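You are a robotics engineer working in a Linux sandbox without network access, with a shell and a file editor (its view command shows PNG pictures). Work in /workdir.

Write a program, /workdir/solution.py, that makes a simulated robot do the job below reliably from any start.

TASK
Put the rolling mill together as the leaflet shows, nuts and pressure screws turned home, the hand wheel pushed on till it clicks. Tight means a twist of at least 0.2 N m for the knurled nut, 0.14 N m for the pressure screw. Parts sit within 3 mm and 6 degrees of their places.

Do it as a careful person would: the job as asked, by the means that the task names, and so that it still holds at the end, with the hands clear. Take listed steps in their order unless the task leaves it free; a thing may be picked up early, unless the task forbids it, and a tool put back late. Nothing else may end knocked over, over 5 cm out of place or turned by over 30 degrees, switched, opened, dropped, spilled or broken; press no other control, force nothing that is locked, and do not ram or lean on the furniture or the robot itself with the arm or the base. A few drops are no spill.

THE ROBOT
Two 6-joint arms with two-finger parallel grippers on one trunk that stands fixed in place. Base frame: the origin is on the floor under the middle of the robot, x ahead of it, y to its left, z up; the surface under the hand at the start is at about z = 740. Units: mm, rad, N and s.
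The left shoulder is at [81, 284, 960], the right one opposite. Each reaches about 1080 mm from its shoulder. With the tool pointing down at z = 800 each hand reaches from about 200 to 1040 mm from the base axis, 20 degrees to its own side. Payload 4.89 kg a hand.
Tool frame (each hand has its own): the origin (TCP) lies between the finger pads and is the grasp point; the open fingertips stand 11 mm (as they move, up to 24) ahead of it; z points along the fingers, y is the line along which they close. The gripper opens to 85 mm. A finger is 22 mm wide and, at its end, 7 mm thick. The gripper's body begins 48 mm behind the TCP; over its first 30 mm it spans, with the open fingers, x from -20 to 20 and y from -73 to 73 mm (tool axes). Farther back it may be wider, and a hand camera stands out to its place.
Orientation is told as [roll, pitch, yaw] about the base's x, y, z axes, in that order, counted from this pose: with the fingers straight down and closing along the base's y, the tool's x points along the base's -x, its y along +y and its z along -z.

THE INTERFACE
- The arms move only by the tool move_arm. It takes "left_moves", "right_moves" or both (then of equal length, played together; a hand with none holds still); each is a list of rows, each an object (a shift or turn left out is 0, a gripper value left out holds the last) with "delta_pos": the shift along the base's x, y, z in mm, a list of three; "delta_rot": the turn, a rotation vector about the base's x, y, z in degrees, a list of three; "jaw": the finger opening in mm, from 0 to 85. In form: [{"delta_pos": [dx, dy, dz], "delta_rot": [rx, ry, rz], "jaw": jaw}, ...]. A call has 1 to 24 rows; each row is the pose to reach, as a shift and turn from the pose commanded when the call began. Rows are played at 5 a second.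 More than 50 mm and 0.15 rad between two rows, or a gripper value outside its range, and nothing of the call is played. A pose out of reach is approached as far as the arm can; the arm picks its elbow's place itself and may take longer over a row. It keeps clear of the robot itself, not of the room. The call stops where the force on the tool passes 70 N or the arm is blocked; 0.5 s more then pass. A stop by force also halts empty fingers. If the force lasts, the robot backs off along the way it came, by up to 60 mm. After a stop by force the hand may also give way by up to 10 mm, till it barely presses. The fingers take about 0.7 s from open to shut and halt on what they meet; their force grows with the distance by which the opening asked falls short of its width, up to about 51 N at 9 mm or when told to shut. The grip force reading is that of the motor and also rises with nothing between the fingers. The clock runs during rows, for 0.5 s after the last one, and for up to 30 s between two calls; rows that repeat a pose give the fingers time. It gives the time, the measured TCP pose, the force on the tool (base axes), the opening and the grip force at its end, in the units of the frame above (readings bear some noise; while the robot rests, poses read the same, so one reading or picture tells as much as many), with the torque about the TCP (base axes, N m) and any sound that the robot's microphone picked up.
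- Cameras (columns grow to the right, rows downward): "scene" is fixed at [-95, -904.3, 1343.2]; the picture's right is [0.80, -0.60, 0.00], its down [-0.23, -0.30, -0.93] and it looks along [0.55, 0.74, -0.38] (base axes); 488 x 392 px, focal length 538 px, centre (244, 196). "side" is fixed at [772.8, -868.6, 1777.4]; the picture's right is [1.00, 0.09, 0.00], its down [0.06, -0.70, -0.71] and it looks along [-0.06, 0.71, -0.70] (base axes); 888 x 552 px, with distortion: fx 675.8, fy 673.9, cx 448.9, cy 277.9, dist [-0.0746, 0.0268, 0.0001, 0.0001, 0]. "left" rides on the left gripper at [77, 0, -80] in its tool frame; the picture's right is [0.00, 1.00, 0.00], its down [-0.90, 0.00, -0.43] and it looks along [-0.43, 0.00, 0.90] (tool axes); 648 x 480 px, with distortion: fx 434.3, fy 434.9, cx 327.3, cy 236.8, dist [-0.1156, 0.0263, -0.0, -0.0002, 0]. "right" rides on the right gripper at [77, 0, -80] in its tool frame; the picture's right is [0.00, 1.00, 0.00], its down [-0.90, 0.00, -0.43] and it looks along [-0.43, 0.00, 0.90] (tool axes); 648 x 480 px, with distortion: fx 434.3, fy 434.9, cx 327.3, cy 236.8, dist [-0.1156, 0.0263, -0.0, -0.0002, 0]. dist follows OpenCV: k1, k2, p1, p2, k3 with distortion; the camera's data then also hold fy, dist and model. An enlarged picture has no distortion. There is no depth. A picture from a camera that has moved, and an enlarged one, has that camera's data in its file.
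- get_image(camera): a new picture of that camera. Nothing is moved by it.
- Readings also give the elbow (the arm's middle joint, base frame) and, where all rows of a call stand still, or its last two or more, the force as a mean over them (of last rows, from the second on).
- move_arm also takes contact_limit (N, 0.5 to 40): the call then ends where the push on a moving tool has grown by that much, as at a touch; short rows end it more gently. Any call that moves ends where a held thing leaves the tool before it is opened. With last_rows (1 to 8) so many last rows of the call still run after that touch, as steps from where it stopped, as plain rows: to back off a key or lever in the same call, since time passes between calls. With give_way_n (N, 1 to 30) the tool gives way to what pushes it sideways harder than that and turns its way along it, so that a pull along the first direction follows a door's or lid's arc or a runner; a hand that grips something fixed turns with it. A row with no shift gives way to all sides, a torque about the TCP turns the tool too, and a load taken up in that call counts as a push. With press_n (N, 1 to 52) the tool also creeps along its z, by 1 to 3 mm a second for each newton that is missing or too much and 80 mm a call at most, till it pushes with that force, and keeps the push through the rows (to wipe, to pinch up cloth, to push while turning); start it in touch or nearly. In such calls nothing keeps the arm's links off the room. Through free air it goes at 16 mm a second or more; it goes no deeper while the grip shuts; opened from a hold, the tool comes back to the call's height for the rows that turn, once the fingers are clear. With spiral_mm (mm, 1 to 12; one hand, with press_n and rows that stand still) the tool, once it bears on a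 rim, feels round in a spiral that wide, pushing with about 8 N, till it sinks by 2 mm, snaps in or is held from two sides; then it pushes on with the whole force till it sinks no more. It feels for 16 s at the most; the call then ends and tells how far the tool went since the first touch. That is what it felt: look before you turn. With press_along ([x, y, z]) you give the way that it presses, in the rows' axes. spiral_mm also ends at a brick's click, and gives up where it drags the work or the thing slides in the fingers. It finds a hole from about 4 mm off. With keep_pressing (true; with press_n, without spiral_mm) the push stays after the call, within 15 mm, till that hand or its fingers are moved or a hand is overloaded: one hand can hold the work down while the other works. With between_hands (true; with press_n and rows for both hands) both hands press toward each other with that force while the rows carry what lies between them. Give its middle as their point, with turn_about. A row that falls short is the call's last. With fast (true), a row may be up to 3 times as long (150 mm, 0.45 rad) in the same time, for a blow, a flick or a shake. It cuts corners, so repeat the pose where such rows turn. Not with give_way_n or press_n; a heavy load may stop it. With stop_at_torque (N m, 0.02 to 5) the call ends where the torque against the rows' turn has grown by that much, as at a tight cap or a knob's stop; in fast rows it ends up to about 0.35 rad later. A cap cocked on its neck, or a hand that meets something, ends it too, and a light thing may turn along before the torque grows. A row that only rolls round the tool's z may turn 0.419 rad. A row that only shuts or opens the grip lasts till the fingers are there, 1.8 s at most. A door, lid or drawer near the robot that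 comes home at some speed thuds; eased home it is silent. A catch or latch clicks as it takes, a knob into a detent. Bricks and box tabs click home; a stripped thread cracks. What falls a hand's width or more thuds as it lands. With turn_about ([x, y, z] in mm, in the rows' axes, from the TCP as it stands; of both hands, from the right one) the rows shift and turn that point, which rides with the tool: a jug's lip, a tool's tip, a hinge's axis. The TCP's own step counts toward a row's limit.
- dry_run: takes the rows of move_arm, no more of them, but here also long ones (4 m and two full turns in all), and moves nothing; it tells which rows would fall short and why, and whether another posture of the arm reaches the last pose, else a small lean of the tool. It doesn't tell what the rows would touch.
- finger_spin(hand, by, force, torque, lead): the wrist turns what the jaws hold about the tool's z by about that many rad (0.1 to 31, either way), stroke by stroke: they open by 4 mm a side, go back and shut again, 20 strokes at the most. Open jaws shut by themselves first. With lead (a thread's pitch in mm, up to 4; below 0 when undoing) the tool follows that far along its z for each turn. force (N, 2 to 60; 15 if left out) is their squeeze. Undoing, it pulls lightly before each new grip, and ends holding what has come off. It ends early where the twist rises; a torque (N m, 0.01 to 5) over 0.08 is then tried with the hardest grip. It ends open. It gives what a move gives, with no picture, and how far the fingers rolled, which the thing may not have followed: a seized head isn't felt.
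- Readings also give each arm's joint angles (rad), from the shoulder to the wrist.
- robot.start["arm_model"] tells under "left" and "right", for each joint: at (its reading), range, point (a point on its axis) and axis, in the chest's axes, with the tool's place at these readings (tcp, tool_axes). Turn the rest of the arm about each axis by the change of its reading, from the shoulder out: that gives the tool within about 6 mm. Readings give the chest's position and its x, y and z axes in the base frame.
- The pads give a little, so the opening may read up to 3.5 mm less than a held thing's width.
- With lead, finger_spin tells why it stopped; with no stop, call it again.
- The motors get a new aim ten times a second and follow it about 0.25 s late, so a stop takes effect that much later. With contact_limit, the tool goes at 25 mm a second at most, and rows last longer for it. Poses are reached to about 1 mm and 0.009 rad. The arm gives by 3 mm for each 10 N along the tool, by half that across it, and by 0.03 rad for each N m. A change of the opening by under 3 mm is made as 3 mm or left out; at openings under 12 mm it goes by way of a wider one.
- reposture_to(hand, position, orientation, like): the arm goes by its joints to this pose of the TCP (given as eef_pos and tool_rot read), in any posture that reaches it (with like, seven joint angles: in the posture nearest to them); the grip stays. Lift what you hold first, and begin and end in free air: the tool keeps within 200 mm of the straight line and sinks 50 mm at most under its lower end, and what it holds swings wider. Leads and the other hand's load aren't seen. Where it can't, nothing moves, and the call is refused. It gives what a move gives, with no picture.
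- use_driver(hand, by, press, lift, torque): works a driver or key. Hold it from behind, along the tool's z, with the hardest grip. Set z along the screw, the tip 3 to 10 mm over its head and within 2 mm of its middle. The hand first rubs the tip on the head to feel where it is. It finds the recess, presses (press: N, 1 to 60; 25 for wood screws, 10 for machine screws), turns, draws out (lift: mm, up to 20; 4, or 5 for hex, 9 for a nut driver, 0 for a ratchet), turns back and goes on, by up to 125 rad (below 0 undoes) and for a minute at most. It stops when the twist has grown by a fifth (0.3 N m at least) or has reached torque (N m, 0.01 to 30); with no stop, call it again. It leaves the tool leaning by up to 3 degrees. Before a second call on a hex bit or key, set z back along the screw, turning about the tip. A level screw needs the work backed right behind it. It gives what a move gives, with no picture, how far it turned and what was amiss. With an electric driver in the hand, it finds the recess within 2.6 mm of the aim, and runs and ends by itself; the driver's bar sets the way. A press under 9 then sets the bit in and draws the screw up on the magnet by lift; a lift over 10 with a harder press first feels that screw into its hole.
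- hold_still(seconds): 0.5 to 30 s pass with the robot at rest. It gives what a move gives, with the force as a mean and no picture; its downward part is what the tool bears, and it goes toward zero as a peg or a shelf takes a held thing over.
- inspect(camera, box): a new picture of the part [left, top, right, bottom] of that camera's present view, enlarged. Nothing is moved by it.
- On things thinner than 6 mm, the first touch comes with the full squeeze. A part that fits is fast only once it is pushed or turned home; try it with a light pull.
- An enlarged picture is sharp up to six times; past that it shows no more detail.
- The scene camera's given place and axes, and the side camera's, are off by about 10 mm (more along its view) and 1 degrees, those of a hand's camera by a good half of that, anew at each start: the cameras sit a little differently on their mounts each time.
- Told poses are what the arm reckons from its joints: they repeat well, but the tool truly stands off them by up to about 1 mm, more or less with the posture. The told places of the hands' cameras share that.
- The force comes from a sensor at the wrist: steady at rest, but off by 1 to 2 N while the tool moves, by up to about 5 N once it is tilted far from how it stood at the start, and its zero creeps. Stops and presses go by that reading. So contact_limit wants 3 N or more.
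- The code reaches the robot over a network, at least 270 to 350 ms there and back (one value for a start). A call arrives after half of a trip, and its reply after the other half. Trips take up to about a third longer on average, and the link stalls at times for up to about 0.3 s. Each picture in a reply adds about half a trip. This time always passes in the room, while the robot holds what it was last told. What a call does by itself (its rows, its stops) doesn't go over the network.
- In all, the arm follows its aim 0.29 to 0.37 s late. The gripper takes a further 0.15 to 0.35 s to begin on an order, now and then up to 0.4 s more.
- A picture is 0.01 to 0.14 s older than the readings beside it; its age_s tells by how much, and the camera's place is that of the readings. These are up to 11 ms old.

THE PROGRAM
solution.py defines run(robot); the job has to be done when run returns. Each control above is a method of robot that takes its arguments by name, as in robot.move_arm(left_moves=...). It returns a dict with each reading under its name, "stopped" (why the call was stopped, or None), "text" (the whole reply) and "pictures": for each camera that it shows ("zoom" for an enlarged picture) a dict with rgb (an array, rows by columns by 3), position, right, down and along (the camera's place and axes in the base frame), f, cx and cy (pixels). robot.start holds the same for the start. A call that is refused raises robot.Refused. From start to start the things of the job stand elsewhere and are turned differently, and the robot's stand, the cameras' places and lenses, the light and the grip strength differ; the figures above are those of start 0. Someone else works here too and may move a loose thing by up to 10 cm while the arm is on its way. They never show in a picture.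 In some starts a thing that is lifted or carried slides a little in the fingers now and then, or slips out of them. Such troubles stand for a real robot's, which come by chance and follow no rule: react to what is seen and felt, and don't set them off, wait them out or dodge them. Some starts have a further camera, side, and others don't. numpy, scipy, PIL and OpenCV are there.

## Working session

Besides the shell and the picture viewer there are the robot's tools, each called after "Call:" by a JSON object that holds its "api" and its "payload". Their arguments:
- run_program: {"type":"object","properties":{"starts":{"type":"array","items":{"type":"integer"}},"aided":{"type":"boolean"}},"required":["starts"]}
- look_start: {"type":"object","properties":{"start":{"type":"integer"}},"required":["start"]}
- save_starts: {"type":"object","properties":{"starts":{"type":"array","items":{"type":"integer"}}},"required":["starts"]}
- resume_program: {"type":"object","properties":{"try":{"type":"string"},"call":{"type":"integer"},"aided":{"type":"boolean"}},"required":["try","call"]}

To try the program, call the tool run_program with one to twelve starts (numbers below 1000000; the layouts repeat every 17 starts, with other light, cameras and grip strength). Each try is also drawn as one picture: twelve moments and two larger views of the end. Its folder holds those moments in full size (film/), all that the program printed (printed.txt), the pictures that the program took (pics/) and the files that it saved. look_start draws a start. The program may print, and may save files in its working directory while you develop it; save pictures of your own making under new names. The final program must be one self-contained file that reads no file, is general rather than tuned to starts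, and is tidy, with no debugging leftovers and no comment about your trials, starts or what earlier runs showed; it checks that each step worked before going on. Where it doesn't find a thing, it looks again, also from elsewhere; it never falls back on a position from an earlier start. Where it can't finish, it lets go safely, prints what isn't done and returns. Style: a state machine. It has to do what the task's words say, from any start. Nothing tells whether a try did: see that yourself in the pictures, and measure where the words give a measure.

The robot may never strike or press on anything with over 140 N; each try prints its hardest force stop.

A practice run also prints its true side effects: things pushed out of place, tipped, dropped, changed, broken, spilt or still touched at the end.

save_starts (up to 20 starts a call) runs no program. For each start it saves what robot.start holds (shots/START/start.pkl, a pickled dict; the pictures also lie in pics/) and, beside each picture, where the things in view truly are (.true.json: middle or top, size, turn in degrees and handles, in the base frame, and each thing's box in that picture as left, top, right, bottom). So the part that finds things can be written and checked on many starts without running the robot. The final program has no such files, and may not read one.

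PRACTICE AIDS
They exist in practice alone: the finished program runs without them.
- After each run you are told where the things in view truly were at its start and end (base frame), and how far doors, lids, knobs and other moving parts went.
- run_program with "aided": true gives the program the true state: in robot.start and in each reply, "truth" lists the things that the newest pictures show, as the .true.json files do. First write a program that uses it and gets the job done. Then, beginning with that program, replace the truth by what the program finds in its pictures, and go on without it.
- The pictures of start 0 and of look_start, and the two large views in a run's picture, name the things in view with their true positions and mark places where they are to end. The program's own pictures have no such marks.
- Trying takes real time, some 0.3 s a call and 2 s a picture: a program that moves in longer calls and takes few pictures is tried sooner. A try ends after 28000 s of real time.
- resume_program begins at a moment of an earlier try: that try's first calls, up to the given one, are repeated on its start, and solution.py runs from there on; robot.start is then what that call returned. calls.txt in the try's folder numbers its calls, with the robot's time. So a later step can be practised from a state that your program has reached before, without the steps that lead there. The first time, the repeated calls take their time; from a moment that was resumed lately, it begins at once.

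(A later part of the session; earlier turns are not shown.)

Call:
{"api": "run_program", "payload": {"starts": [624,625,626,627,628,629,630,631,632,633,634,635]}}

```text
start 624: the program ran to its end; ended at 1952 s after 435 calls; force stops 0; side effects: none; picture: runs/066_start624/film.png
truly, at the start (base frame, mm): saddle bearing middle [425.0, 221.0, 750.0], turned -122.0 degrees; saddle bearing middle [437.0, 316.0, 750.0], turned -65.0 degrees; double bearing middle [750.0, 194.0, 760.0], turned -55.0 degrees; double bearing middle [797.0, 368.0, 760.0], turned -99.0 degrees; arch bearing middle [519.0, 191.0, 756.0], turned -83.0 degrees; arch bearing middle [542.0, 276.0, 756.0], turned -120.0 degrees; long roller middle [607.0, -240.0, 768.0], turned 0.0 degrees; short roller middle [693.0, -224.0, 768.0], turned -180.0 degrees; bridge plate middle [601.0, 500.0, 746.0], turned 170.0 degrees; bridge plate middle [501.0, 411.0, 746.0], turned -112.0 degrees; feed table middle [447.0, -42.0, 756.0], turned 110.0 degrees; feed table middle [436.0, -438.0, 756.0], turned -153.0 degrees; gear guard middle [653.0, 261.0, 799.0], turned -172.0 degrees; knurled nut middle [720.0, 88.0, 747.0], turned 27.0 degrees; knurled nut middle [406.0, 115.0, 747.0], turned -24.0 degrees; knurled nut middle [498.0, -151.0, 747.0], turned 116.0 degrees
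truly, at the end (base frame, mm): saddle bearing middle [600.0, -2.0, 792.0], turned -90.0 degrees; saddle bearing middle [600.0, 102.0, 792.0], turned -90.0 degrees; double bearing middle [600.0, -2.0, 822.0], turned -90.0 degrees; double bearing middle [600.0, 102.0, 822.0], turned -90.0 degrees; arch bearing middle [600.0, -2.0, 859.0], turned -90.0 degrees; arch bearing middle [600.0, 102.0, 859.0], turned -90.0 degrees; long roller middle [600.0, 46.0, 802.0], turned 0.0 degrees; short roller middle [601.0, 61.0, 843.0], turned 180.0 degrees; bridge plate middle [599.0, -2.0, 883.0], turned 90.0 degrees; bridge plate middle [600.0, 101.0, 883.0], turned -90.0 degrees; feed table middle [662.0, 50.0, 812.0], turned 90.0 degrees; feed table middle [538.0, 50.0, 812.0], turned -90.0 degrees; gear guard middle [600.0, 135.0, 813.0], turned -90.0 degrees; knurled nut middle [635.0, 102.0, 896.0], turned -16.0 degrees; knurled nut middle [635.0, -2.0, 896.0], turned -37.0 degrees; knurled nut middle [565.0, -2.0, 896.0], turned -9.0 degrees
Setback: the knurled nut did not come up
The rolling mill is put together.

start 625: the program ran to its end; ended at 1949 s after 464 calls; force stops 0; side effects: none; picture: runs/066_start625/film.png
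truly, at the start (base frame, mm): saddle bearing middle [561.0, 260.0, 750.0], turned -62.0 degrees; saddle bearing middle [627.0, 397.0, 750.0], turned -110.0 degrees; double bearing middle [713.0, 434.0, 760.0], turned -8.0 degrees; double bearing middle [819.0, 440.0, 760.0], turned -107.0 degrees; arch bearing middle [875.0, 240.0, 756.0], turned -109.0 degrees; arch bearing middle [735.0, 321.0, 756.0], turned -87.0 degrees; long roller middle [757.0, -190.0, 768.0], turned 0.0 degrees; short roller middle [843.0, -174.0, 768.0], turned -180.0 degrees; bridge plate middle [570.0, 107.0, 746.0], turned -89.0 degrees; bridge plate middle [687.0, 540.0, 746.0], turned -46.0 degrees; feed table middle [591.0, -10.0, 756.0], turned -66.0 degrees; feed table middle [631.0, -109.0, 756.0], turned 41.0 degrees; gear guard middle [627.0, 338.0, 799.0], turned 80.0 degrees; knurled nut middle [654.0, 142.0, 747.0], turned 96.0 degrees; knurled nut middle [863.0, -21.0, 747.0], turned 72.0 degrees; knurled nut middle [882.0, 116.0, 747.0], turned 51.0 degrees
truly, at the end (base frame, mm): saddle bearing middle [750.0, 152.0, 792.0], turned -90.0 degrees; saddle bearing middle [750.0, 47.0, 792.0], turned -90.0 degrees; double bearing middle [750.0, 152.0, 822.0], turned -90.0 degrees; double bearing middle [750.0, 48.0, 822.0], turned -90.0 degrees; arch bearing middle [750.0, 152.0, 859.0], turned -90.0 degrees; arch bearing middle [750.0, 48.0, 859.0], turned -90.0 degrees; long roller middle [750.0, 96.0, 802.0], turned 0.0 degrees; short roller middle [751.0, 111.0, 843.0], turned -180.0 degrees; bridge plate middle [750.0, 152.0, 883.0], turned -90.0 degrees; bridge plate middle [749.0, 48.0, 883.0], turned -90.0 degrees; feed table middle [812.0, 99.0, 812.0],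 turned -90.0 degrees; feed table middle [688.0, 100.0, 812.0], turned 90.0 degrees; gear guard middle [750.0, 185.0, 813.0], turned -90.0 degrees; knurled nut middle [715.0, 48.0, 896.0], turned 78.0 degrees; knurled nut middle [715.0, 152.0, 896.0], turned 39.0 degrees; knurled nut middle [785.0, 152.0, 896.0], turned 26.0 degrees
Setback: the fingers missed the knurled nut
The rolling mill is put together.

start 626: the program ran to its end; ended at 1955 s after 438 calls; force stops 0; side effects: none; picture: runs/066_start626/film.png
truly, at the start (base frame, mm): saddle bearing middle [366.0, 273.0, 750.0], turned -93.0 degrees; saddle bearing middle [432.0, 260.0, 750.0], turned -125.0 degrees; double bearing middle [571.0, 416.0, 760.0], turned -62.0 degrees; double bearing middle [669.0, 444.0, 760.0], turned -109.0 degrees; arch bearing middle [643.0, 247.0, 756.0], turned -105.0 degrees; arch bearing middle [564.0, 349.0, 756.0], turned -102.0 degrees; long roller middle [557.0, -190.0, 768.0], turned 0.0 degrees; short roller middle [643.0, -174.0, 768.0], turned -180.0 degrees; bridge plate middle [414.0, 131.0, 746.0], turned 13.0 degrees; bridge plate middle [418.0, 481.0, 746.0], turned 80.0 degrees; feed table middle [583.0, -40.0, 756.0], turned 179.0 degrees; feed table middle [340.0, 153.0, 756.0], turned 29.0 degrees; gear guard middle [521.0, 515.0, 799.0], turned 26.0 degrees; knurled nut middle [426.0, 29.0, 747.0], turned 13.0 degrees; knurled nut middle [665.0, 123.0, 747.0], turned -57.0 degrees; knurled nut middle [337.0, 56.0, 747.0], turned -22.0 degrees
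truly, at the end (base frame, mm): saddle bearing middle [550.0, 48.0, 792.0], turned -90.0 degrees; saddle bearing middle [550.0, 152.0, 792.0], turned -90.0 degrees; double bearing middle [550.0, 152.0, 822.0], turned -90.0 degrees; double bearing middle [550.0, 48.0, 822.0], turned -90.0 degrees; arch bearing middle [550.0, 47.0, 859.0], turned -90.0 degrees; arch bearing middle [550.0, 152.0, 859.0], turned -90.0 degrees; long roller middle [550.0, 96.0, 802.0], turned 0.0 degrees; short roller middle [551.0, 111.0, 843.0], turned -180.0 degrees; bridge plate middle [550.0, 48.0, 883.0], turned 90.0 degrees; bridge plate middle [551.0, 151.0, 883.0], turned 90.0 degrees; feed table middle [488.0, 100.0, 812.0], turned 90.0 degrees; feed table middle [612.0, 100.0, 812.0], turned 90.0 degrees; gear guard middle [550.0, 185.0, 813.0], turned -91.0 degrees; knurled nut middle [585.0, 152.0, 896.0], turned 29.0 degrees; knurled nut middle [515.0, 48.0, 896.0], turned 24.0 degrees; knurled nut middle [515.0, 152.0, 896.0], turned -15.0 degrees
The rolling mill is put together.

start 627: the program ran to its end; ended at 1971 s after 472 calls; force stops 0; side effects: none; picture: runs/066_start627/film.png
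truly, at the start (base frame, mm): saddle bearing middle [601.0, 249.0, 750.0], turned -86.0 degrees; saddle bearing middle [593.0, 340.0, 750.0], turned -67.0 degrees; double bearing middle [676.0, 422.0, 760.0], turned 75.0 degrees; double bearing middle [589.0, -8.0, 760.0], turned 73.0 degrees; arch bearing middle [772.0, 246.0, 756.0], turned -103.0 degrees; arch bearing middle [743.0, 370.0, 756.0], turned -94.0 degrees; long roller middle [757.0, -190.0, 768.0], turned 0.0 degrees; short roller middle [843.0, -174.0, 768.0], turned -180.0 degrees; bridge plate middle [591.0, 505.0, 746.0], turned -155.0 degrees; bridge plate middle [777.0, 563.0, 746.0], turned -17.0 degrees; feed table middle [574.0, 112.0, 756.0], turned -80.0 degrees; feed table middle [558.0, -134.0, 756.0], turned 9.0 degrees; gear guard middle [935.0, 478.0, 799.0], turned -121.0 degrees; knurled nut middle [822.0, -51.0, 747.0], turned -57.0 degrees; knurled nut middle [670.0, -188.0, 747.0], turned 35.0 degrees; knurled nut middle [746.0, 317.0, 747.0], turned 69.0 degrees
truly, at the end (base frame, mm): saddle bearing middle [750.0, 47.0, 792.0], turned -90.0 degrees; saddle bearing middle [750.0, 152.0, 792.0], turned -90.0 degrees; double bearing middle [750.0, 152.0, 822.0], turned 90.0 degrees; double bearing middle [750.0, 47.0, 822.0], turned 90.0 degrees; arch bearing middle [750.0, 48.0, 859.0], turned 90.0 degrees; arch bearing middle [750.0, 152.0, 859.0], turned -90.0 degrees; long roller middle [750.0, 96.0, 802.0], turned 0.0 degrees; short roller middle [750.0, 110.0, 843.0], turned 180.0 degrees; bridge plate middle [750.0, 152.0, 883.0], turned -90.0 degrees; bridge plate middle [749.0, 48.0, 883.0], turned -90.0 degrees; feed table middle [812.0, 100.0, 812.0], turned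 -90.0 degrees; feed table middle [688.0, 100.0, 812.0], turned 90.0 degrees; gear guard middle [750.0, 185.0, 813.0], turned -90.0 degrees; knurled nut middle [715.0, 48.0, 896.0], turned -49.0 degrees; knurled nut middle [785.0, 48.0, 896.0], turned 55.0 degrees; knurled nut middle [785.0, 152.0, 896.0], turned 62.0 degrees
The rolling mill is put together.

start 628: the program ran to its end; ended at 2041 s after 481 calls; force stops 0; side effects: none; picture: runs/066_start628/film.png
truly, at the start (base frame, mm): saddle bearing middle [598.0, 332.0, 750.0], turned -111.0 degrees; saddle bearing middle [646.0, 458.0, 750.0], turned -85.0 degrees; double bearing middle [938.0, 209.0, 760.0], turned 142.0 degrees; double bearing middle [623.0, 154.0, 760.0], turned -88.0 degrees; arch bearing middle [831.0, 346.0, 756.0], turned -68.0 degrees; arch bearing middle [919.0, 302.0, 756.0], turned -91.0 degrees; long roller middle [807.0, -140.0, 768.0], turned 0.0 degrees; short roller middle [893.0, -124.0, 768.0], turned -180.0 degrees; bridge plate middle [738.0, 375.0, 746.0], turned 104.0 degrees; bridge plate middle [744.0, 535.0, 746.0], turned 133.0 degrees; feed table middle [931.0, 36.0, 756.0], turned -46.0 degrees; feed table middle [614.0, -5.0, 756.0], turned 131.0 degrees; gear guard middle [984.0, 575.0, 799.0], turned 112.0 degrees; knurled nut middle [608.0, 533.0, 747.0], turned 169.0 degrees; knurled nut middle [696.0, -78.0, 747.0], turned 63.0 degrees; knurled nut middle [738.0, 307.0, 747.0], turned -71.0 degrees
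truly, at the end (base frame, mm): saddle bearing middle [800.0, 202.0, 792.0], turned -90.0 degrees; saddle bearing middle [800.0, 97.0, 792.0], turned -90.0 degrees; double bearing middle [800.0, 97.0, 822.0], turned 90.0 degrees; double bearing middle [800.0, 202.0, 822.0], turned -90.0 degrees; arch bearing middle [800.0, 202.0, 859.0], turned -89.0 degrees; arch bearing middle [800.0, 97.0, 859.0], turned -90.0 degrees; long roller middle [800.0, 146.0, 802.0], turned 180.0 degrees; short roller middle [800.0, 160.0, 843.0], turned 0.0 degrees; bridge plate middle [800.0, 97.0, 883.0], turned 90.0 degrees; bridge plate middle [800.0, 201.0, 883.0], turned 90.0 degrees; feed table middle [738.0, 150.0, 812.0], turned -90.0 degrees; feed table middle [862.0, 150.0, 812.0], turned 90.0 degrees; gear guard middle [801.0, 235.0, 813.0], turned -90.0 degrees; knurled nut middle [765.0, 98.0, 896.0], turned 131.0 degrees; knurled nut middle [765.0, 202.0, 896.0], turned 75.0 degrees; knurled nut middle [835.0, 202.0, 896.0], turned -84.0 degrees
Setback: the fingers missed the saddle bearing
The rolling mill is put together.

start 629: the program ran to its end; ended at 1831 s after 405 calls; force stops 0; side effects: none; picture: runs/066_start629/film.png
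truly, at the start (base frame, mm): saddle bearing middle [531.0, 238.0, 750.0], turned -106.0 degrees; saddle bearing middle [516.0, 298.0, 750.0], turned -116.0 degrees; double bearing middle [611.0, 347.0, 760.0], turned -81.0 degrees; double bearing middle [897.0, 327.0, 760.0], turned 12.0 degrees; arch bearing middle [838.0, 159.0, 756.0], turned -93.0 degrees; arch bearing middle [704.0, 203.0, 756.0], turned -90.0 degrees; long roller middle [707.0, -239.0, 768.0], turned 0.0 degrees; short roller middle [793.0, -224.0, 768.0], turned -180.0 degrees; bridge plate middle [685.0, 421.0, 746.0], turned -18.0 degrees; bridge plate middle [516.0, 395.0, 746.0], turned 164.0 degrees; feed table middle [506.0, 141.0, 756.0], turned -46.0 degrees; feed table middle [548.0, -20.0, 756.0], turned 142.0 degrees; gear guard middle [841.0, 441.0, 799.0], turned 134.0 degrees; knurled nut middle [477.0, -107.0, 747.0], turned -65.0 degrees; knurled nut middle [871.0, -28.0, 747.0], turned -56.0 degrees; knurled nut middle [617.0, 289.0, 747.0], turned 4.0 degrees
truly, at the end (base frame, mm): saddle bearing middle [700.0, -2.0, 792.0], turned -90.0 degrees; saddle bearing middle [700.0, 103.0, 792.0], turned -90.0 degrees; double bearing middle [700.0, 102.0, 822.0], turned -90.0 degrees; double bearing middle [700.0, -2.0, 822.0], turned 90.0 degrees; arch bearing middle [700.0, 102.0, 859.0], turned -90.0 degrees; arch bearing middle [700.0, -2.0, 859.0], turned 90.0 degrees; long roller middle [700.0, 47.0, 802.0], turned 0.0 degrees; short roller middle [700.0, 60.0, 843.0], turned 180.0 degrees; bridge plate middle [700.0, 102.0, 883.0], turned -90.0 degrees; bridge plate middle [701.0, -2.0, 883.0], turned 90.0 degrees; feed table middle [762.0, 50.0, 812.0], turned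 -90.0 degrees; feed table middle [638.0, 50.0, 812.0], turned 91.0 degrees; gear guard middle [700.0, 135.0, 813.0], turned -90.0 degrees; knurled nut middle [735.0, -2.0, 896.0], turned -27.0 degrees; knurled nut middle [665.0, -2.0, 896.0], turned -89.0 degrees; knurled nut middle [735.0, 102.0, 896.0], turned -12.0 degrees
The rolling mill is put together.

start 630: the program ran to its end; ended at 2102 s after 471 calls; force stops 0; side effects: none; picture: runs/066_start630/film.png
truly, at the start (base frame, mm): saddle bearing middle [679.0, 257.0, 750.0], turned -82.0 degrees; saddle bearing middle [759.0, 402.0, 750.0], turned -95.0 degrees; double bearing middle [692.0, 35.0, 760.0], turned -12.0 degrees; double bearing middle [736.0, 473.0, 760.0], turned -53.0 degrees; arch bearing middle [750.0, 304.0, 756.0], turned -91.0 degrees; arch bearing middle [848.0, 332.0, 756.0], turned -55.0 degrees; long roller middle [857.0, -190.0, 768.0], turned 0.0 degrees; short roller middle [943.0, -174.0, 768.0], turned -180.0 degrees; bridge plate middle [699.0, 137.0, 746.0], turned -9.0 degrees; bridge plate middle [681.0, 567.0, 746.0], turned -7.0 degrees; feed table middle [755.0, -70.0, 756.0], turned -66.0 degrees; feed table middle [738.0, -156.0, 756.0], turned -75.0 degrees; gear guard middle [896.0, 453.0, 799.0], turned 118.0 degrees; knurled nut middle [983.0, 6.0, 747.0], turned -54.0 degrees; knurled nut middle [822.0, -20.0, 747.0], turned 131.0 degrees; knurled nut middle [845.0, 246.0, 747.0], turned -153.0 degrees
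truly, at the end (base frame, mm): saddle bearing middle [850.0, 47.0, 792.0], turned -90.0 degrees; saddle bearing middle [850.0, 152.0, 792.0], turned -90.0 degrees; double bearing middle [850.0, 48.0, 822.0], turned 90.0 degrees; double bearing middle [850.0, 152.0, 822.0], turned -90.0 degrees; arch bearing middle [850.0, 152.0, 859.0], turned -90.0 degrees; arch bearing middle [850.0, 48.0, 859.0], turned -90.0 degrees; long roller middle [850.0, 96.0, 802.0], turned 0.0 degrees; short roller middle [850.0, 110.0, 843.0], turned 0.0 degrees; bridge plate middle [850.0, 152.0, 883.0], turned 90.0 degrees; bridge plate middle [849.0, 48.0, 883.0], turned 90.0 degrees; feed table middle [912.0, 100.0, 812.0], turned -90.0 degrees; feed table middle [788.0, 100.0, 812.0], turned -90.0 degrees; gear guard middle [850.0, 185.0, 813.0], turned -90.0 degrees; knurled nut middle [815.0, 48.0, 896.0], turned -92.0 degrees; knurled nut middle [885.0, 48.0, 896.0], turned 93.0 degrees; knurled nut middle [885.0, 152.0, 896.0], turned 152.0 degrees
The rolling mill is put together.

start 631: the program ran to its end; ended at 2472 s after 603 calls; force stops 0; side effects: none; picture: runs/066_start631/film.png
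truly, at the start (base frame, mm): saddle bearing middle [664.0, 157.0, 750.0], turned -90.0 degrees; saddle bearing middle [634.0, 242.0, 750.0], turned -97.0 degrees; double bearing middle [952.0, 69.0, 760.0], turned -160.0 degrees; double bearing middle [729.0, 426.0, 760.0], turned 59.0 degrees; arch bearing middle [932.0, 243.0, 756.0], turned -72.0 degrees; arch bearing middle [798.0, 276.0, 756.0], turned -76.0 degrees; long roller middle [807.0, -190.0, 768.0], turned 0.0 degrees; short roller middle [893.0, -174.0, 768.0], turned -180.0 degrees; bridge plate middle [616.0, 479.0, 746.0], turned 41.0 degrees; bridge plate middle [794.0, 565.0, 746.0], turned -109.0 degrees; feed table middle [694.0, -90.0, 756.0], turned -2.0 degrees; feed table middle [668.0, -367.0, 756.0], turned 75.0 degrees; gear guard middle [817.0, 366.0, 799.0], turned 73.0 degrees; knurled nut middle [923.0, -4.0, 747.0], turned -78.0 degrees; knurled nut middle [636.0, 349.0, 747.0], turned -131.0 degrees; knurled nut middle [861.0, -24.0, 747.0], turned 46.0 degrees
truly, at the end (base frame, mm): saddle bearing middle [800.0, 47.0, 792.0], turned -90.0 degrees; saddle bearing middle [800.0, 152.0, 792.0], turned -90.0 degrees; double bearing middle [800.0, 47.0, 822.0], turned 90.0 degrees; double bearing middle [800.0, 152.0, 822.0], turned 90.0 degrees; arch bearing middle [800.0, 152.0, 859.0], turned -90.0 degrees; arch bearing middle [800.0, 48.0, 859.0], turned -90.0 degrees; long roller middle [800.0, 96.0, 802.0], turned 0.0 degrees; short roller middle [800.0, 110.0, 843.0], turned 0.0 degrees; bridge plate middle [799.0, 152.0, 883.0], turned 90.0 degrees; bridge plate middle [800.0, 48.0, 883.0], turned 90.0 degrees; feed table middle [862.0, 100.0, 812.0], turned 90.0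 degrees; feed table middle [738.0, 100.0, 812.0], turned 90.0 degrees; gear guard middle [800.0, 185.0, 813.0], turned -90.0 degrees; knurled nut middle [765.0, 48.0, 896.0], turned -127.0 degrees; knurled nut middle [835.0, 152.0, 896.0], turned -143.0 degrees; knurled nut middle [765.0, 152.0, 896.0], turned -62.0 degrees
Setback: the right arm was stopped on its way: stopped in row 22 (right hand): the held thing left the tool; the commanded pose is now the measured one
Setback: the feed table is not seen where it was
Setback: the left arm was stopped on its way: stopped in row 8 (left hand): the held thing left the tool; the commanded pose is now the measured one
Setback: the gear guard is not seen where it was
Setback: the gear guard does not go in
The rolling mill is put together.

start 632: the program ran to its end; ended at 2019 s after 497 calls; force stops 0; side effects: none; picture: runs/066_start632/film.png
truly, at the start (base frame, mm): saddle bearing middle [374.0, 213.0, 750.0], turned -104.0 degrees; saddle bearing middle [383.0, 408.0, 750.0], turned -70.0 degrees; double bearing middle [364.0, 1.0, 760.0], turned 47.0 degrees; double bearing middle [486.0, 283.0, 760.0], turned 87.0 degrees; arch bearing middle [554.0, 287.0, 756.0], turned -103.0 degrees; arch bearing middle [519.0, 399.0, 756.0], turned -99.0 degrees; long roller middle [557.0, -190.0, 768.0], turned 0.0 degrees; short roller middle [643.0, -174.0, 768.0], turned -180.0 degrees; bridge plate middle [627.0, 573.0, 746.0], turned -83.0 degrees; bridge plate middle [473.0, 528.0, 746.0], turned -37.0 degrees; feed table middle [432.0, -116.0, 756.0], turned -163.0 degrees; feed table middle [493.0, -375.0, 756.0], turned 0.0 degrees; gear guard middle [383.0, 337.0, 799.0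], turned -176.0 degrees; knurled nut middle [418.0, 132.0, 747.0], turned -78.0 degrees; knurled nut middle [372.0, 109.0, 747.0], turned -110.0 degrees; knurled nut middle [567.0, -57.0, 747.0], turned 176.0 degrees
truly, at the end (base frame, mm): saddle bearing middle [550.0, 152.0, 792.0], turned -90.0 degrees; saddle bearing middle [550.0, 48.0, 792.0], turned 90.0 degrees; double bearing middle [550.0, 48.0, 822.0], turned 90.0 degrees; double bearing middle [550.0, 152.0, 822.0], turned 90.0 degrees; arch bearing middle [550.0, 48.0, 859.0], turned -90.0 degrees; arch bearing middle [550.0, 152.0, 859.0], turned -90.0 degrees; long roller middle [550.0, 96.0, 802.0], turned 0.0 degrees; short roller middle [551.0, 111.0, 843.0], turned -180.0 degrees; bridge plate middle [550.0, 48.0, 883.0], turned 91.0 degrees; bridge plate middle [550.0, 152.0, 883.0], turned -90.0 degrees; feed table middle [612.0, 100.0, 812.0], turned -89.0 degrees; feed table middle [488.0, 100.0, 812.0], turned 90.0 degrees; gear guard middle [550.0, 186.0, 813.0], turned -90.0 degrees; knurled nut middle [585.0, 48.0, 896.0], turned -68.0 degrees; knurled nut middle [585.0, 152.0, 896.0], turned -88.0 degrees; knurled nut middle [515.0, 152.0, 896.0], turned -172.0 degrees
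Setback: the left arm was stopped on its way: stopped in row 9 (left hand): the held thing left the tool; the commanded pose is now the measured one
Setback: the left arm was stopped on its way: stopped in row 7 (left hand): the held thing left the tool; the commanded pose is now the measured one
Setback: the pressure screw did not come up
The rolling mill is put together.

start 633: the program ran to its end; ended at 2023 s after 455 calls; force stops 0; side effects: none; picture: runs/066_start633/film.png
truly, at the start (base frame, mm): saddle bearing middle [681.0, 319.0, 750.0], turned -63.0 degrees; saddle bearing middle [551.0, 261.0, 750.0], turned -60.0 degrees; double bearing middle [850.0, 413.0, 760.0], turned 20.0 degrees; double bearing middle [550.0, 430.0, 760.0], turned 93.0 degrees; arch bearing middle [679.0, 204.0, 756.0], turned -111.0 degrees; arch bearing middle [775.0, 312.0, 756.0], turned -80.0 degrees; long roller middle [757.0, -239.0, 768.0], turned 0.0 degrees; short roller middle [843.0, -224.0, 768.0], turned -180.0 degrees; bridge plate middle [733.0, 424.0, 746.0], turned 57.0 degrees; bridge plate middle [575.0, 523.0, 746.0], turned -67.0 degrees; feed table middle [679.0, -215.0, 756.0], turned -93.0 degrees; feed table middle [596.0, 28.0, 756.0], turned -30.0 degrees; gear guard middle [599.0, 101.0, 799.0], turned 94.0 degrees; knurled nut middle [883.0, 82.0, 747.0], turned 90.0 degrees; knurled nut middle [913.0, -131.0, 747.0], turned -151.0 degrees; knurled nut middle [863.0, 182.0, 747.0], turned -7.0 degrees
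truly, at the end (base frame, mm): saddle bearing middle [750.0, 102.0, 792.0], turned -90.0 degrees; saddle bearing middle [750.0, -2.0, 792.0], turned -90.0 degrees; double bearing middle [750.0, 103.0, 822.0], turned 90.0 degrees; double bearing middle [750.0, -2.0, 822.0], turned -90.0 degrees; arch bearing middle [750.0, -2.0, 859.0], turned -90.0 degrees; arch bearing middle [750.0, 102.0, 859.0], turned -90.0 degrees; long roller middle [750.0, 47.0, 802.0], turned 0.0 degrees; short roller middle [750.0, 61.0, 843.0], turned 180.0 degrees; bridge plate middle [750.0, 102.0, 883.0], turned 90.0 degrees; bridge plate middle [749.0, -2.0, 883.0], turned -90.0 degrees; feed table middle [812.0, 50.0, 812.0], turned 90.0 degrees; feed table middle [688.0, 50.0, 812.0], turned -90.0 degrees; gear guard middle [750.0, 135.0, 813.0], turned -90.0 degrees; knurled nut middle [785.0, 102.0, 896.0], turned 62.0 degrees; knurled nut middle [715.0, -2.0, 896.0], turned 172.0 degrees; knurled nut middle [785.0, -2.0, 896.0], turned -2.0 degrees
The rolling mill is put together.

start 634: the program ran to its end; ended at 2019 s after 501 calls; force stops 0; side effects: none; picture: runs/066_start634/film.png
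truly, at the start (base frame, mm): saddle bearing middle [303.0, 191.0, 750.0], turned -82.0 degrees; saddle bearing middle [340.0, 340.0, 750.0], turned -88.0 degrees; double bearing middle [367.0, 29.0, 760.0], turned 125.0 degrees; double bearing middle [650.0, 76.0, 760.0], turned 12.0 degrees; arch bearing middle [632.0, 184.0, 756.0], turned -124.0 degrees; arch bearing middle [403.0, 234.0, 756.0], turned -99.0 degrees; long roller middle [507.0, -240.0, 768.0], turned 0.0 degrees; short roller middle [593.0, -224.0, 768.0], turned -180.0 degrees; bridge plate middle [698.0, 370.0, 746.0], turned 141.0 degrees; bridge plate middle [477.0, 432.0, 746.0], turned 82.0 degrees; feed table middle [396.0, -76.0, 756.0], turned -169.0 degrees; feed table middle [420.0, -161.0, 756.0], turned -55.0 degrees; gear guard middle [460.0, 310.0, 799.0], turned 13.0 degrees; knurled nut middle [344.0, 86.0, 747.0], turned 175.0 degrees; knurled nut middle [288.0, 18.0, 747.0], turned 15.0 degrees; knurled nut middle [485.0, 207.0, 747.0], turned -36.0 degrees
truly, at the end (base frame, mm): saddle bearing middle [500.0, -2.0, 792.0], turned -90.0 degrees; saddle bearing middle [500.0, 102.0, 792.0], turned -90.0 degrees; double bearing middle [500.0, -3.0, 822.0], turned 90.0 degrees; double bearing middle [500.0, 102.0, 822.0], turned 90.0 degrees; arch bearing middle [500.0, -2.0, 859.0], turned -90.0 degrees; arch bearing middle [500.0, 102.0, 859.0], turned -90.0 degrees; long roller middle [500.0, 46.0, 802.0], turned 0.0 degrees; short roller middle [501.0, 61.0, 843.0], turned -180.0 degrees; bridge plate middle [500.0, -2.0, 883.0], turned 91.0 degrees; bridge plate middle [501.0, 101.0, 883.0], turned 90.0 degrees; feed table middle [562.0, 50.0, 812.0], turned -89.0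 degrees; feed table middle [438.0, 50.0, 812.0], turned -90.0 degrees; gear guard middle [501.0, 136.0, 813.0], turned -90.0 degrees; knurled nut middle [465.0, 102.0, 896.0], turned -173.0 degrees; knurled nut middle [535.0, -2.0, 896.0], turned 20.0 degrees; knurled nut middle [535.0, 102.0, 896.0], turned -18.0 degrees
Setback: the bridge plate did not come up
Setback: the left arm was stopped on its way: stopped in row 10 (left hand): the held thing left the tool; the commanded pose is now the measured one
The rolling mill is put together.

start 635: the program ran to its end; ended at 2114 s after 515 calls; force stops 0; side effects: none; picture: runs/066_start635/film.png
truly, at the start (base frame, mm): saddle bearing middle [423.0, 144.0, 750.0], turned -71.0 degrees; saddle bearing middle [442.0, 275.0, 750.0], turned -54.0 degrees; double bearing middle [534.0, 258.0, 760.0], turned 148.0 degrees; double bearing middle [462.0, 427.0, 760.0], turned 146.0 degrees; arch bearing middle [735.0, 133.0, 756.0], turned -74.0 degrees; arch bearing middle [613.0, 203.0, 756.0], turned -84.0 degrees; long roller middle [607.0, -240.0, 768.0], turned 0.0 degrees; short roller middle [693.0, -224.0, 768.0], turned -180.0 degrees; bridge plate middle [712.0, 434.0, 746.0], turned -154.0 degrees; bridge plate middle [601.0, 457.0, 746.0], turned -61.0 degrees; feed table middle [460.0, -122.0, 756.0], turned -89.0 degrees; feed table middle [439.0, -254.0, 756.0], turned 87.0 degrees; gear guard middle [598.0, 331.0, 799.0], turned -76.0 degrees; knurled nut middle [501.0, 41.0, 747.0], turned 97.0 degrees; knurled nut middle [510.0, -244.0, 747.0], turned 58.0 degrees; knurled nut middle [385.0, 212.0, 747.0], turned 131.0 degrees
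truly, at the end (base frame, mm): saddle bearing middle [600.0, -2.0, 792.0], turned -90.0 degrees; saddle bearing middle [600.0, 102.0, 792.0], turned -90.0 degrees; double bearing middle [600.0, -3.0, 822.0], turned 90.0 degrees; double bearing middle [600.0, 102.0, 822.0], turned 90.0 degrees; arch bearing middle [600.0, 102.0, 859.0], turned 91.0 degrees; arch bearing middle [600.0, -2.0, 859.0], turned 90.0 degrees; long roller middle [600.0, 46.0, 802.0], turned 0.0 degrees; short roller middle [600.0, 60.0, 843.0], turned -180.0 degrees; bridge plate middle [600.0, 102.0, 883.0], turned -90.0 degrees; bridge plate middle [599.0, -2.0, 883.0], turned -90.0 degrees; feed table middle [662.0, 50.0, 812.0], turned -90.0 degrees; feed table middle [538.0, 50.0, 812.0], turned 90.0 degrees; gear guard middle [600.0, 135.0, 813.0], turned -90.0 degrees; knurled nut middle [565.0, 102.0, 896.0], turned 80.0 degrees; knurled nut middle [565.0, -2.0, 896.0], turned -16.0 degrees; knurled nut middle [635.0, 102.0, 896.0], turned 134.0 degrees
Setback: the arch bearing did not come up
Setback: the fingers missed the arch bearing
Setback: the knurled nut did not come up
Setback: the knurled nut is not seen where it was
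The rolling mill is put together.
```

```bash
cd /workdir; cmp solution.py final_v11.py && echo same; ls runs/066_start624/film; cat > view/_e.py <<'E'
import cv2,glob,numpy as np,os
ends,lasts=[],[]
for s in range(624,636):
    d=f'runs/066_start{s}'
    im=cv2.imread(sorted(glob.glob(d+'/film/11_*'))[0]); h=cv2.cvtColor(im,cv2.COLOR_BGR2HSV)
    m=((h[...,0]>98)&(h[...,0]<118)&(h[...,1]>110)&(h[...,2]<150)).astype(np.uint8)
    n,l,st,c=cv2.connectedComponentsWithStats(cv2.morphologyEx(m,cv2.MORPH_CLOSE,np.ones((7,7)))); x,y=c[1+np.argmax(st[1:,4])]
    c=cv2.getRectSubPix(im,(130,110),(x,y-14)); c=cv2.resize(c,(455,385),interpolation=cv2.INTER_CUBIC); cv2.putText(c,str(s),(4,22),0,.8,(0,255,255),2); ends.append(c)
    fs=sorted(glob.glob(d+'/pics/*_[lr]*.png'),key=lambda f:int(os.path.basename(f).split('_')[0]))
    c=cv2.resize(cv2.imread(fs[-2]),(480,356),interpolation=cv2.INTER_AREA); cv2.putText(c,str(s),(4,22),0,.8,(0,255,255),2); lasts.append(c)
for name,ims in (('ends',ends),('lasts',lasts)): cv2.imwrite(f'view/{name}.png',np.vstack([np.hstack(ims[i:i+4]) for i in range(0,12,4)]))
E
python3 view/_e.py
```

```text
same
00_0s.png
01_44s.png
02_87s.png
03_150s.png
04_219s.png
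05_310s.png
06_432s.png
07_749s.png
08_1064s.png
09_1445s.png
10_1749s.png
11_1952s.png
```

View /workdir/view/ends.png

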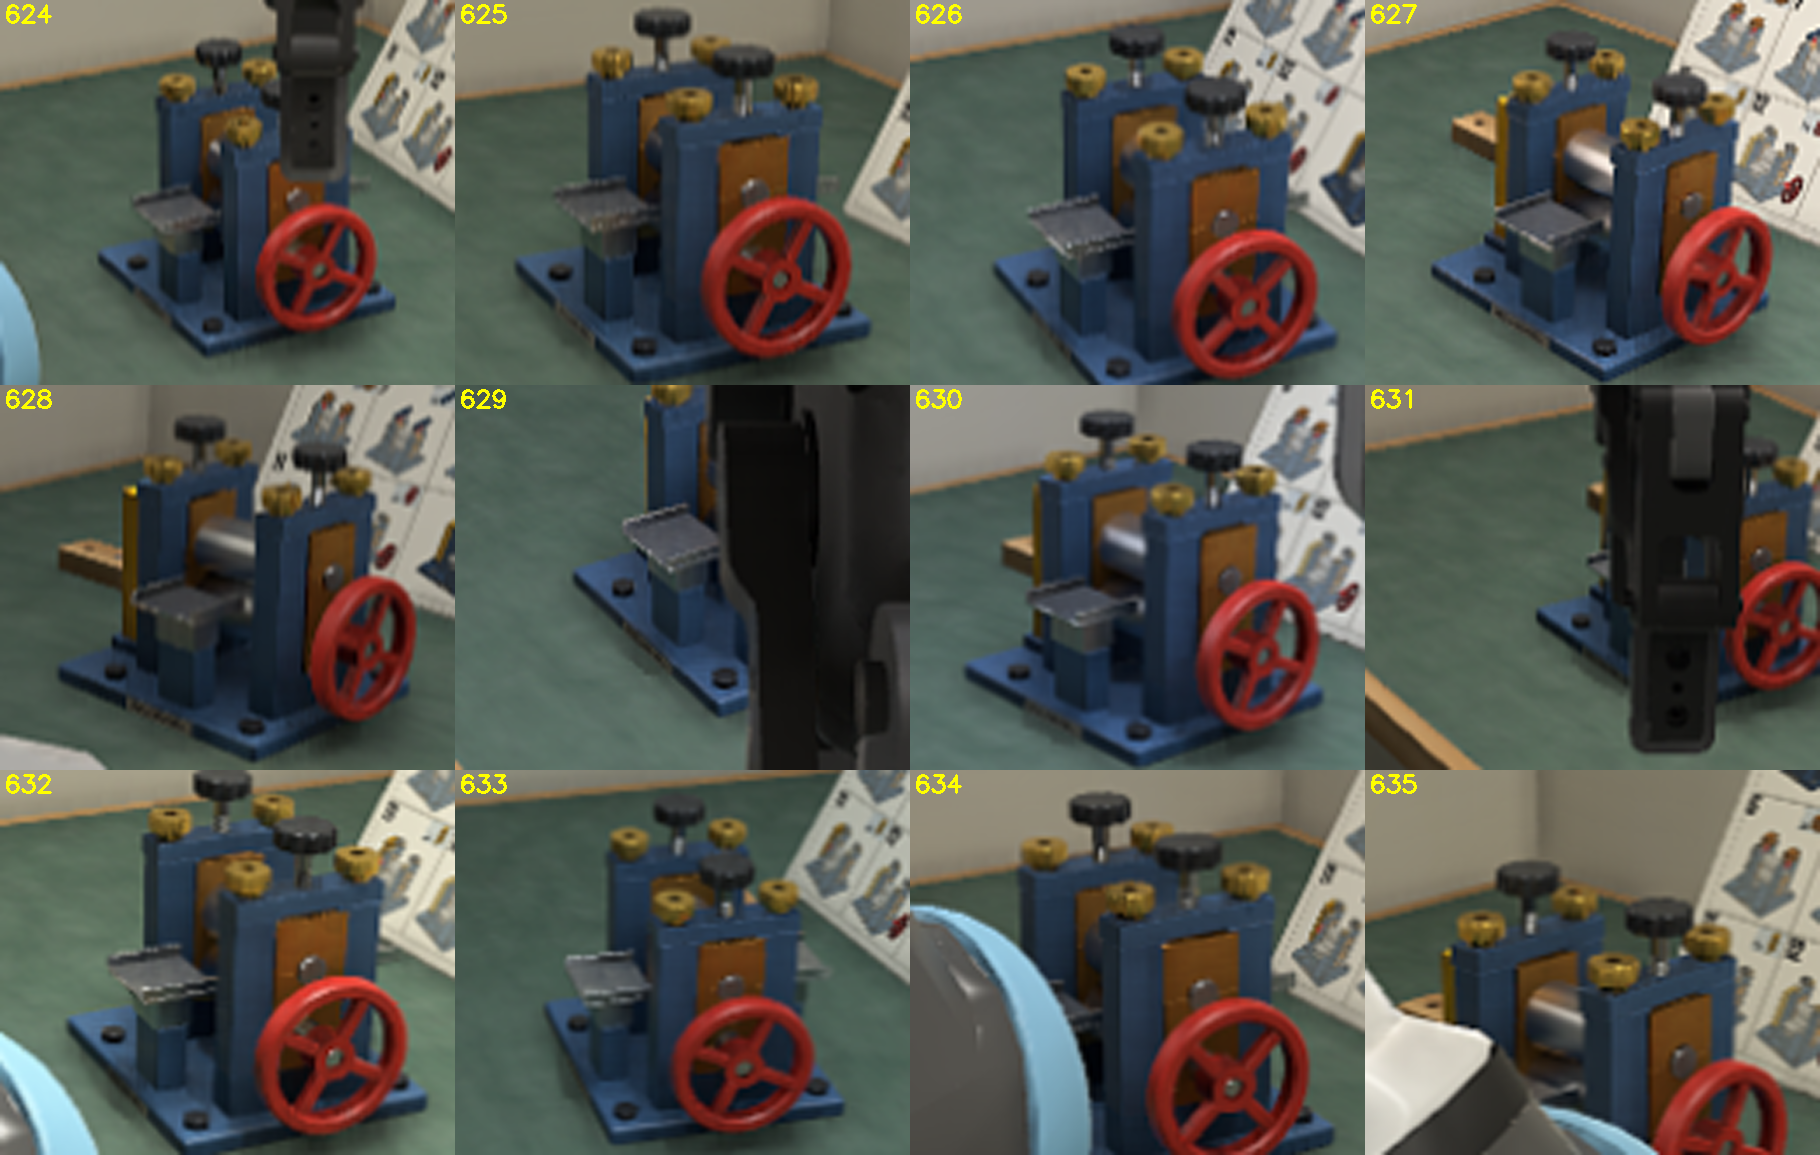

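View /workdir/view/lasts.png

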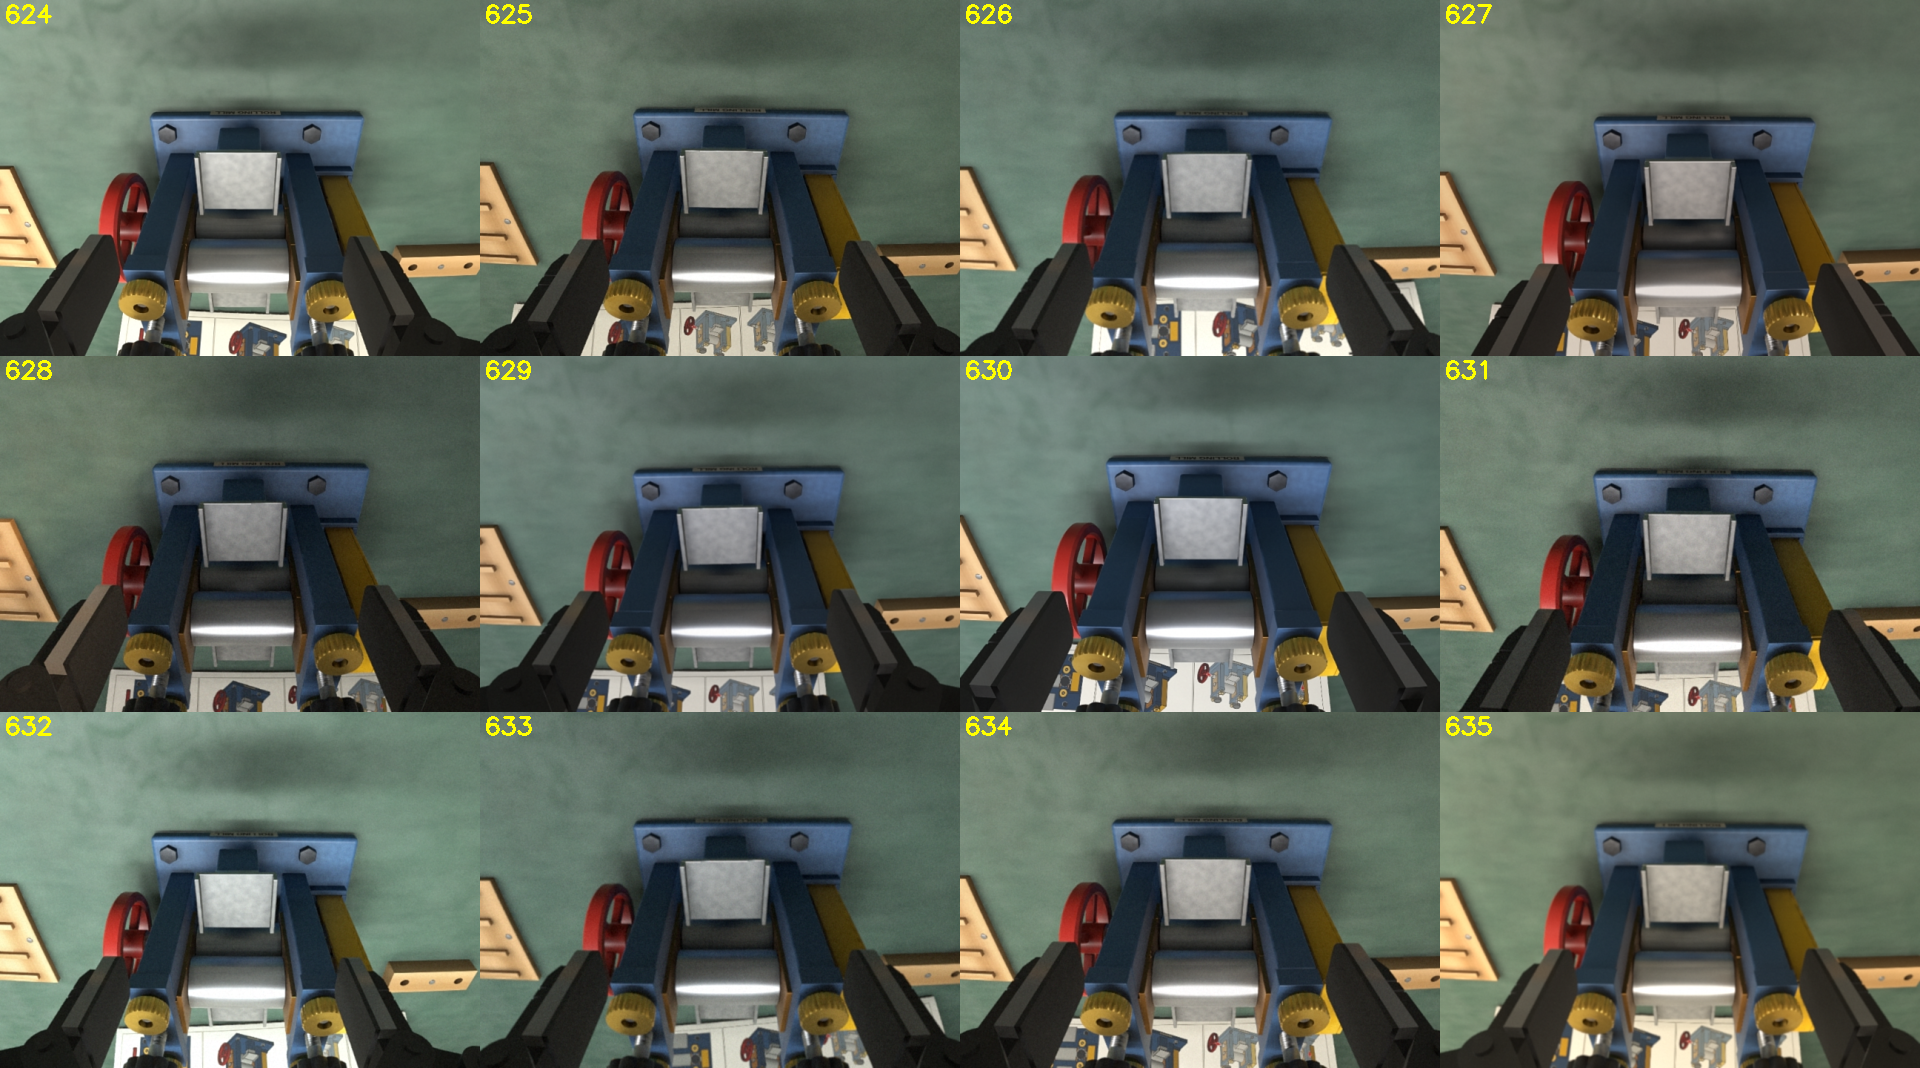

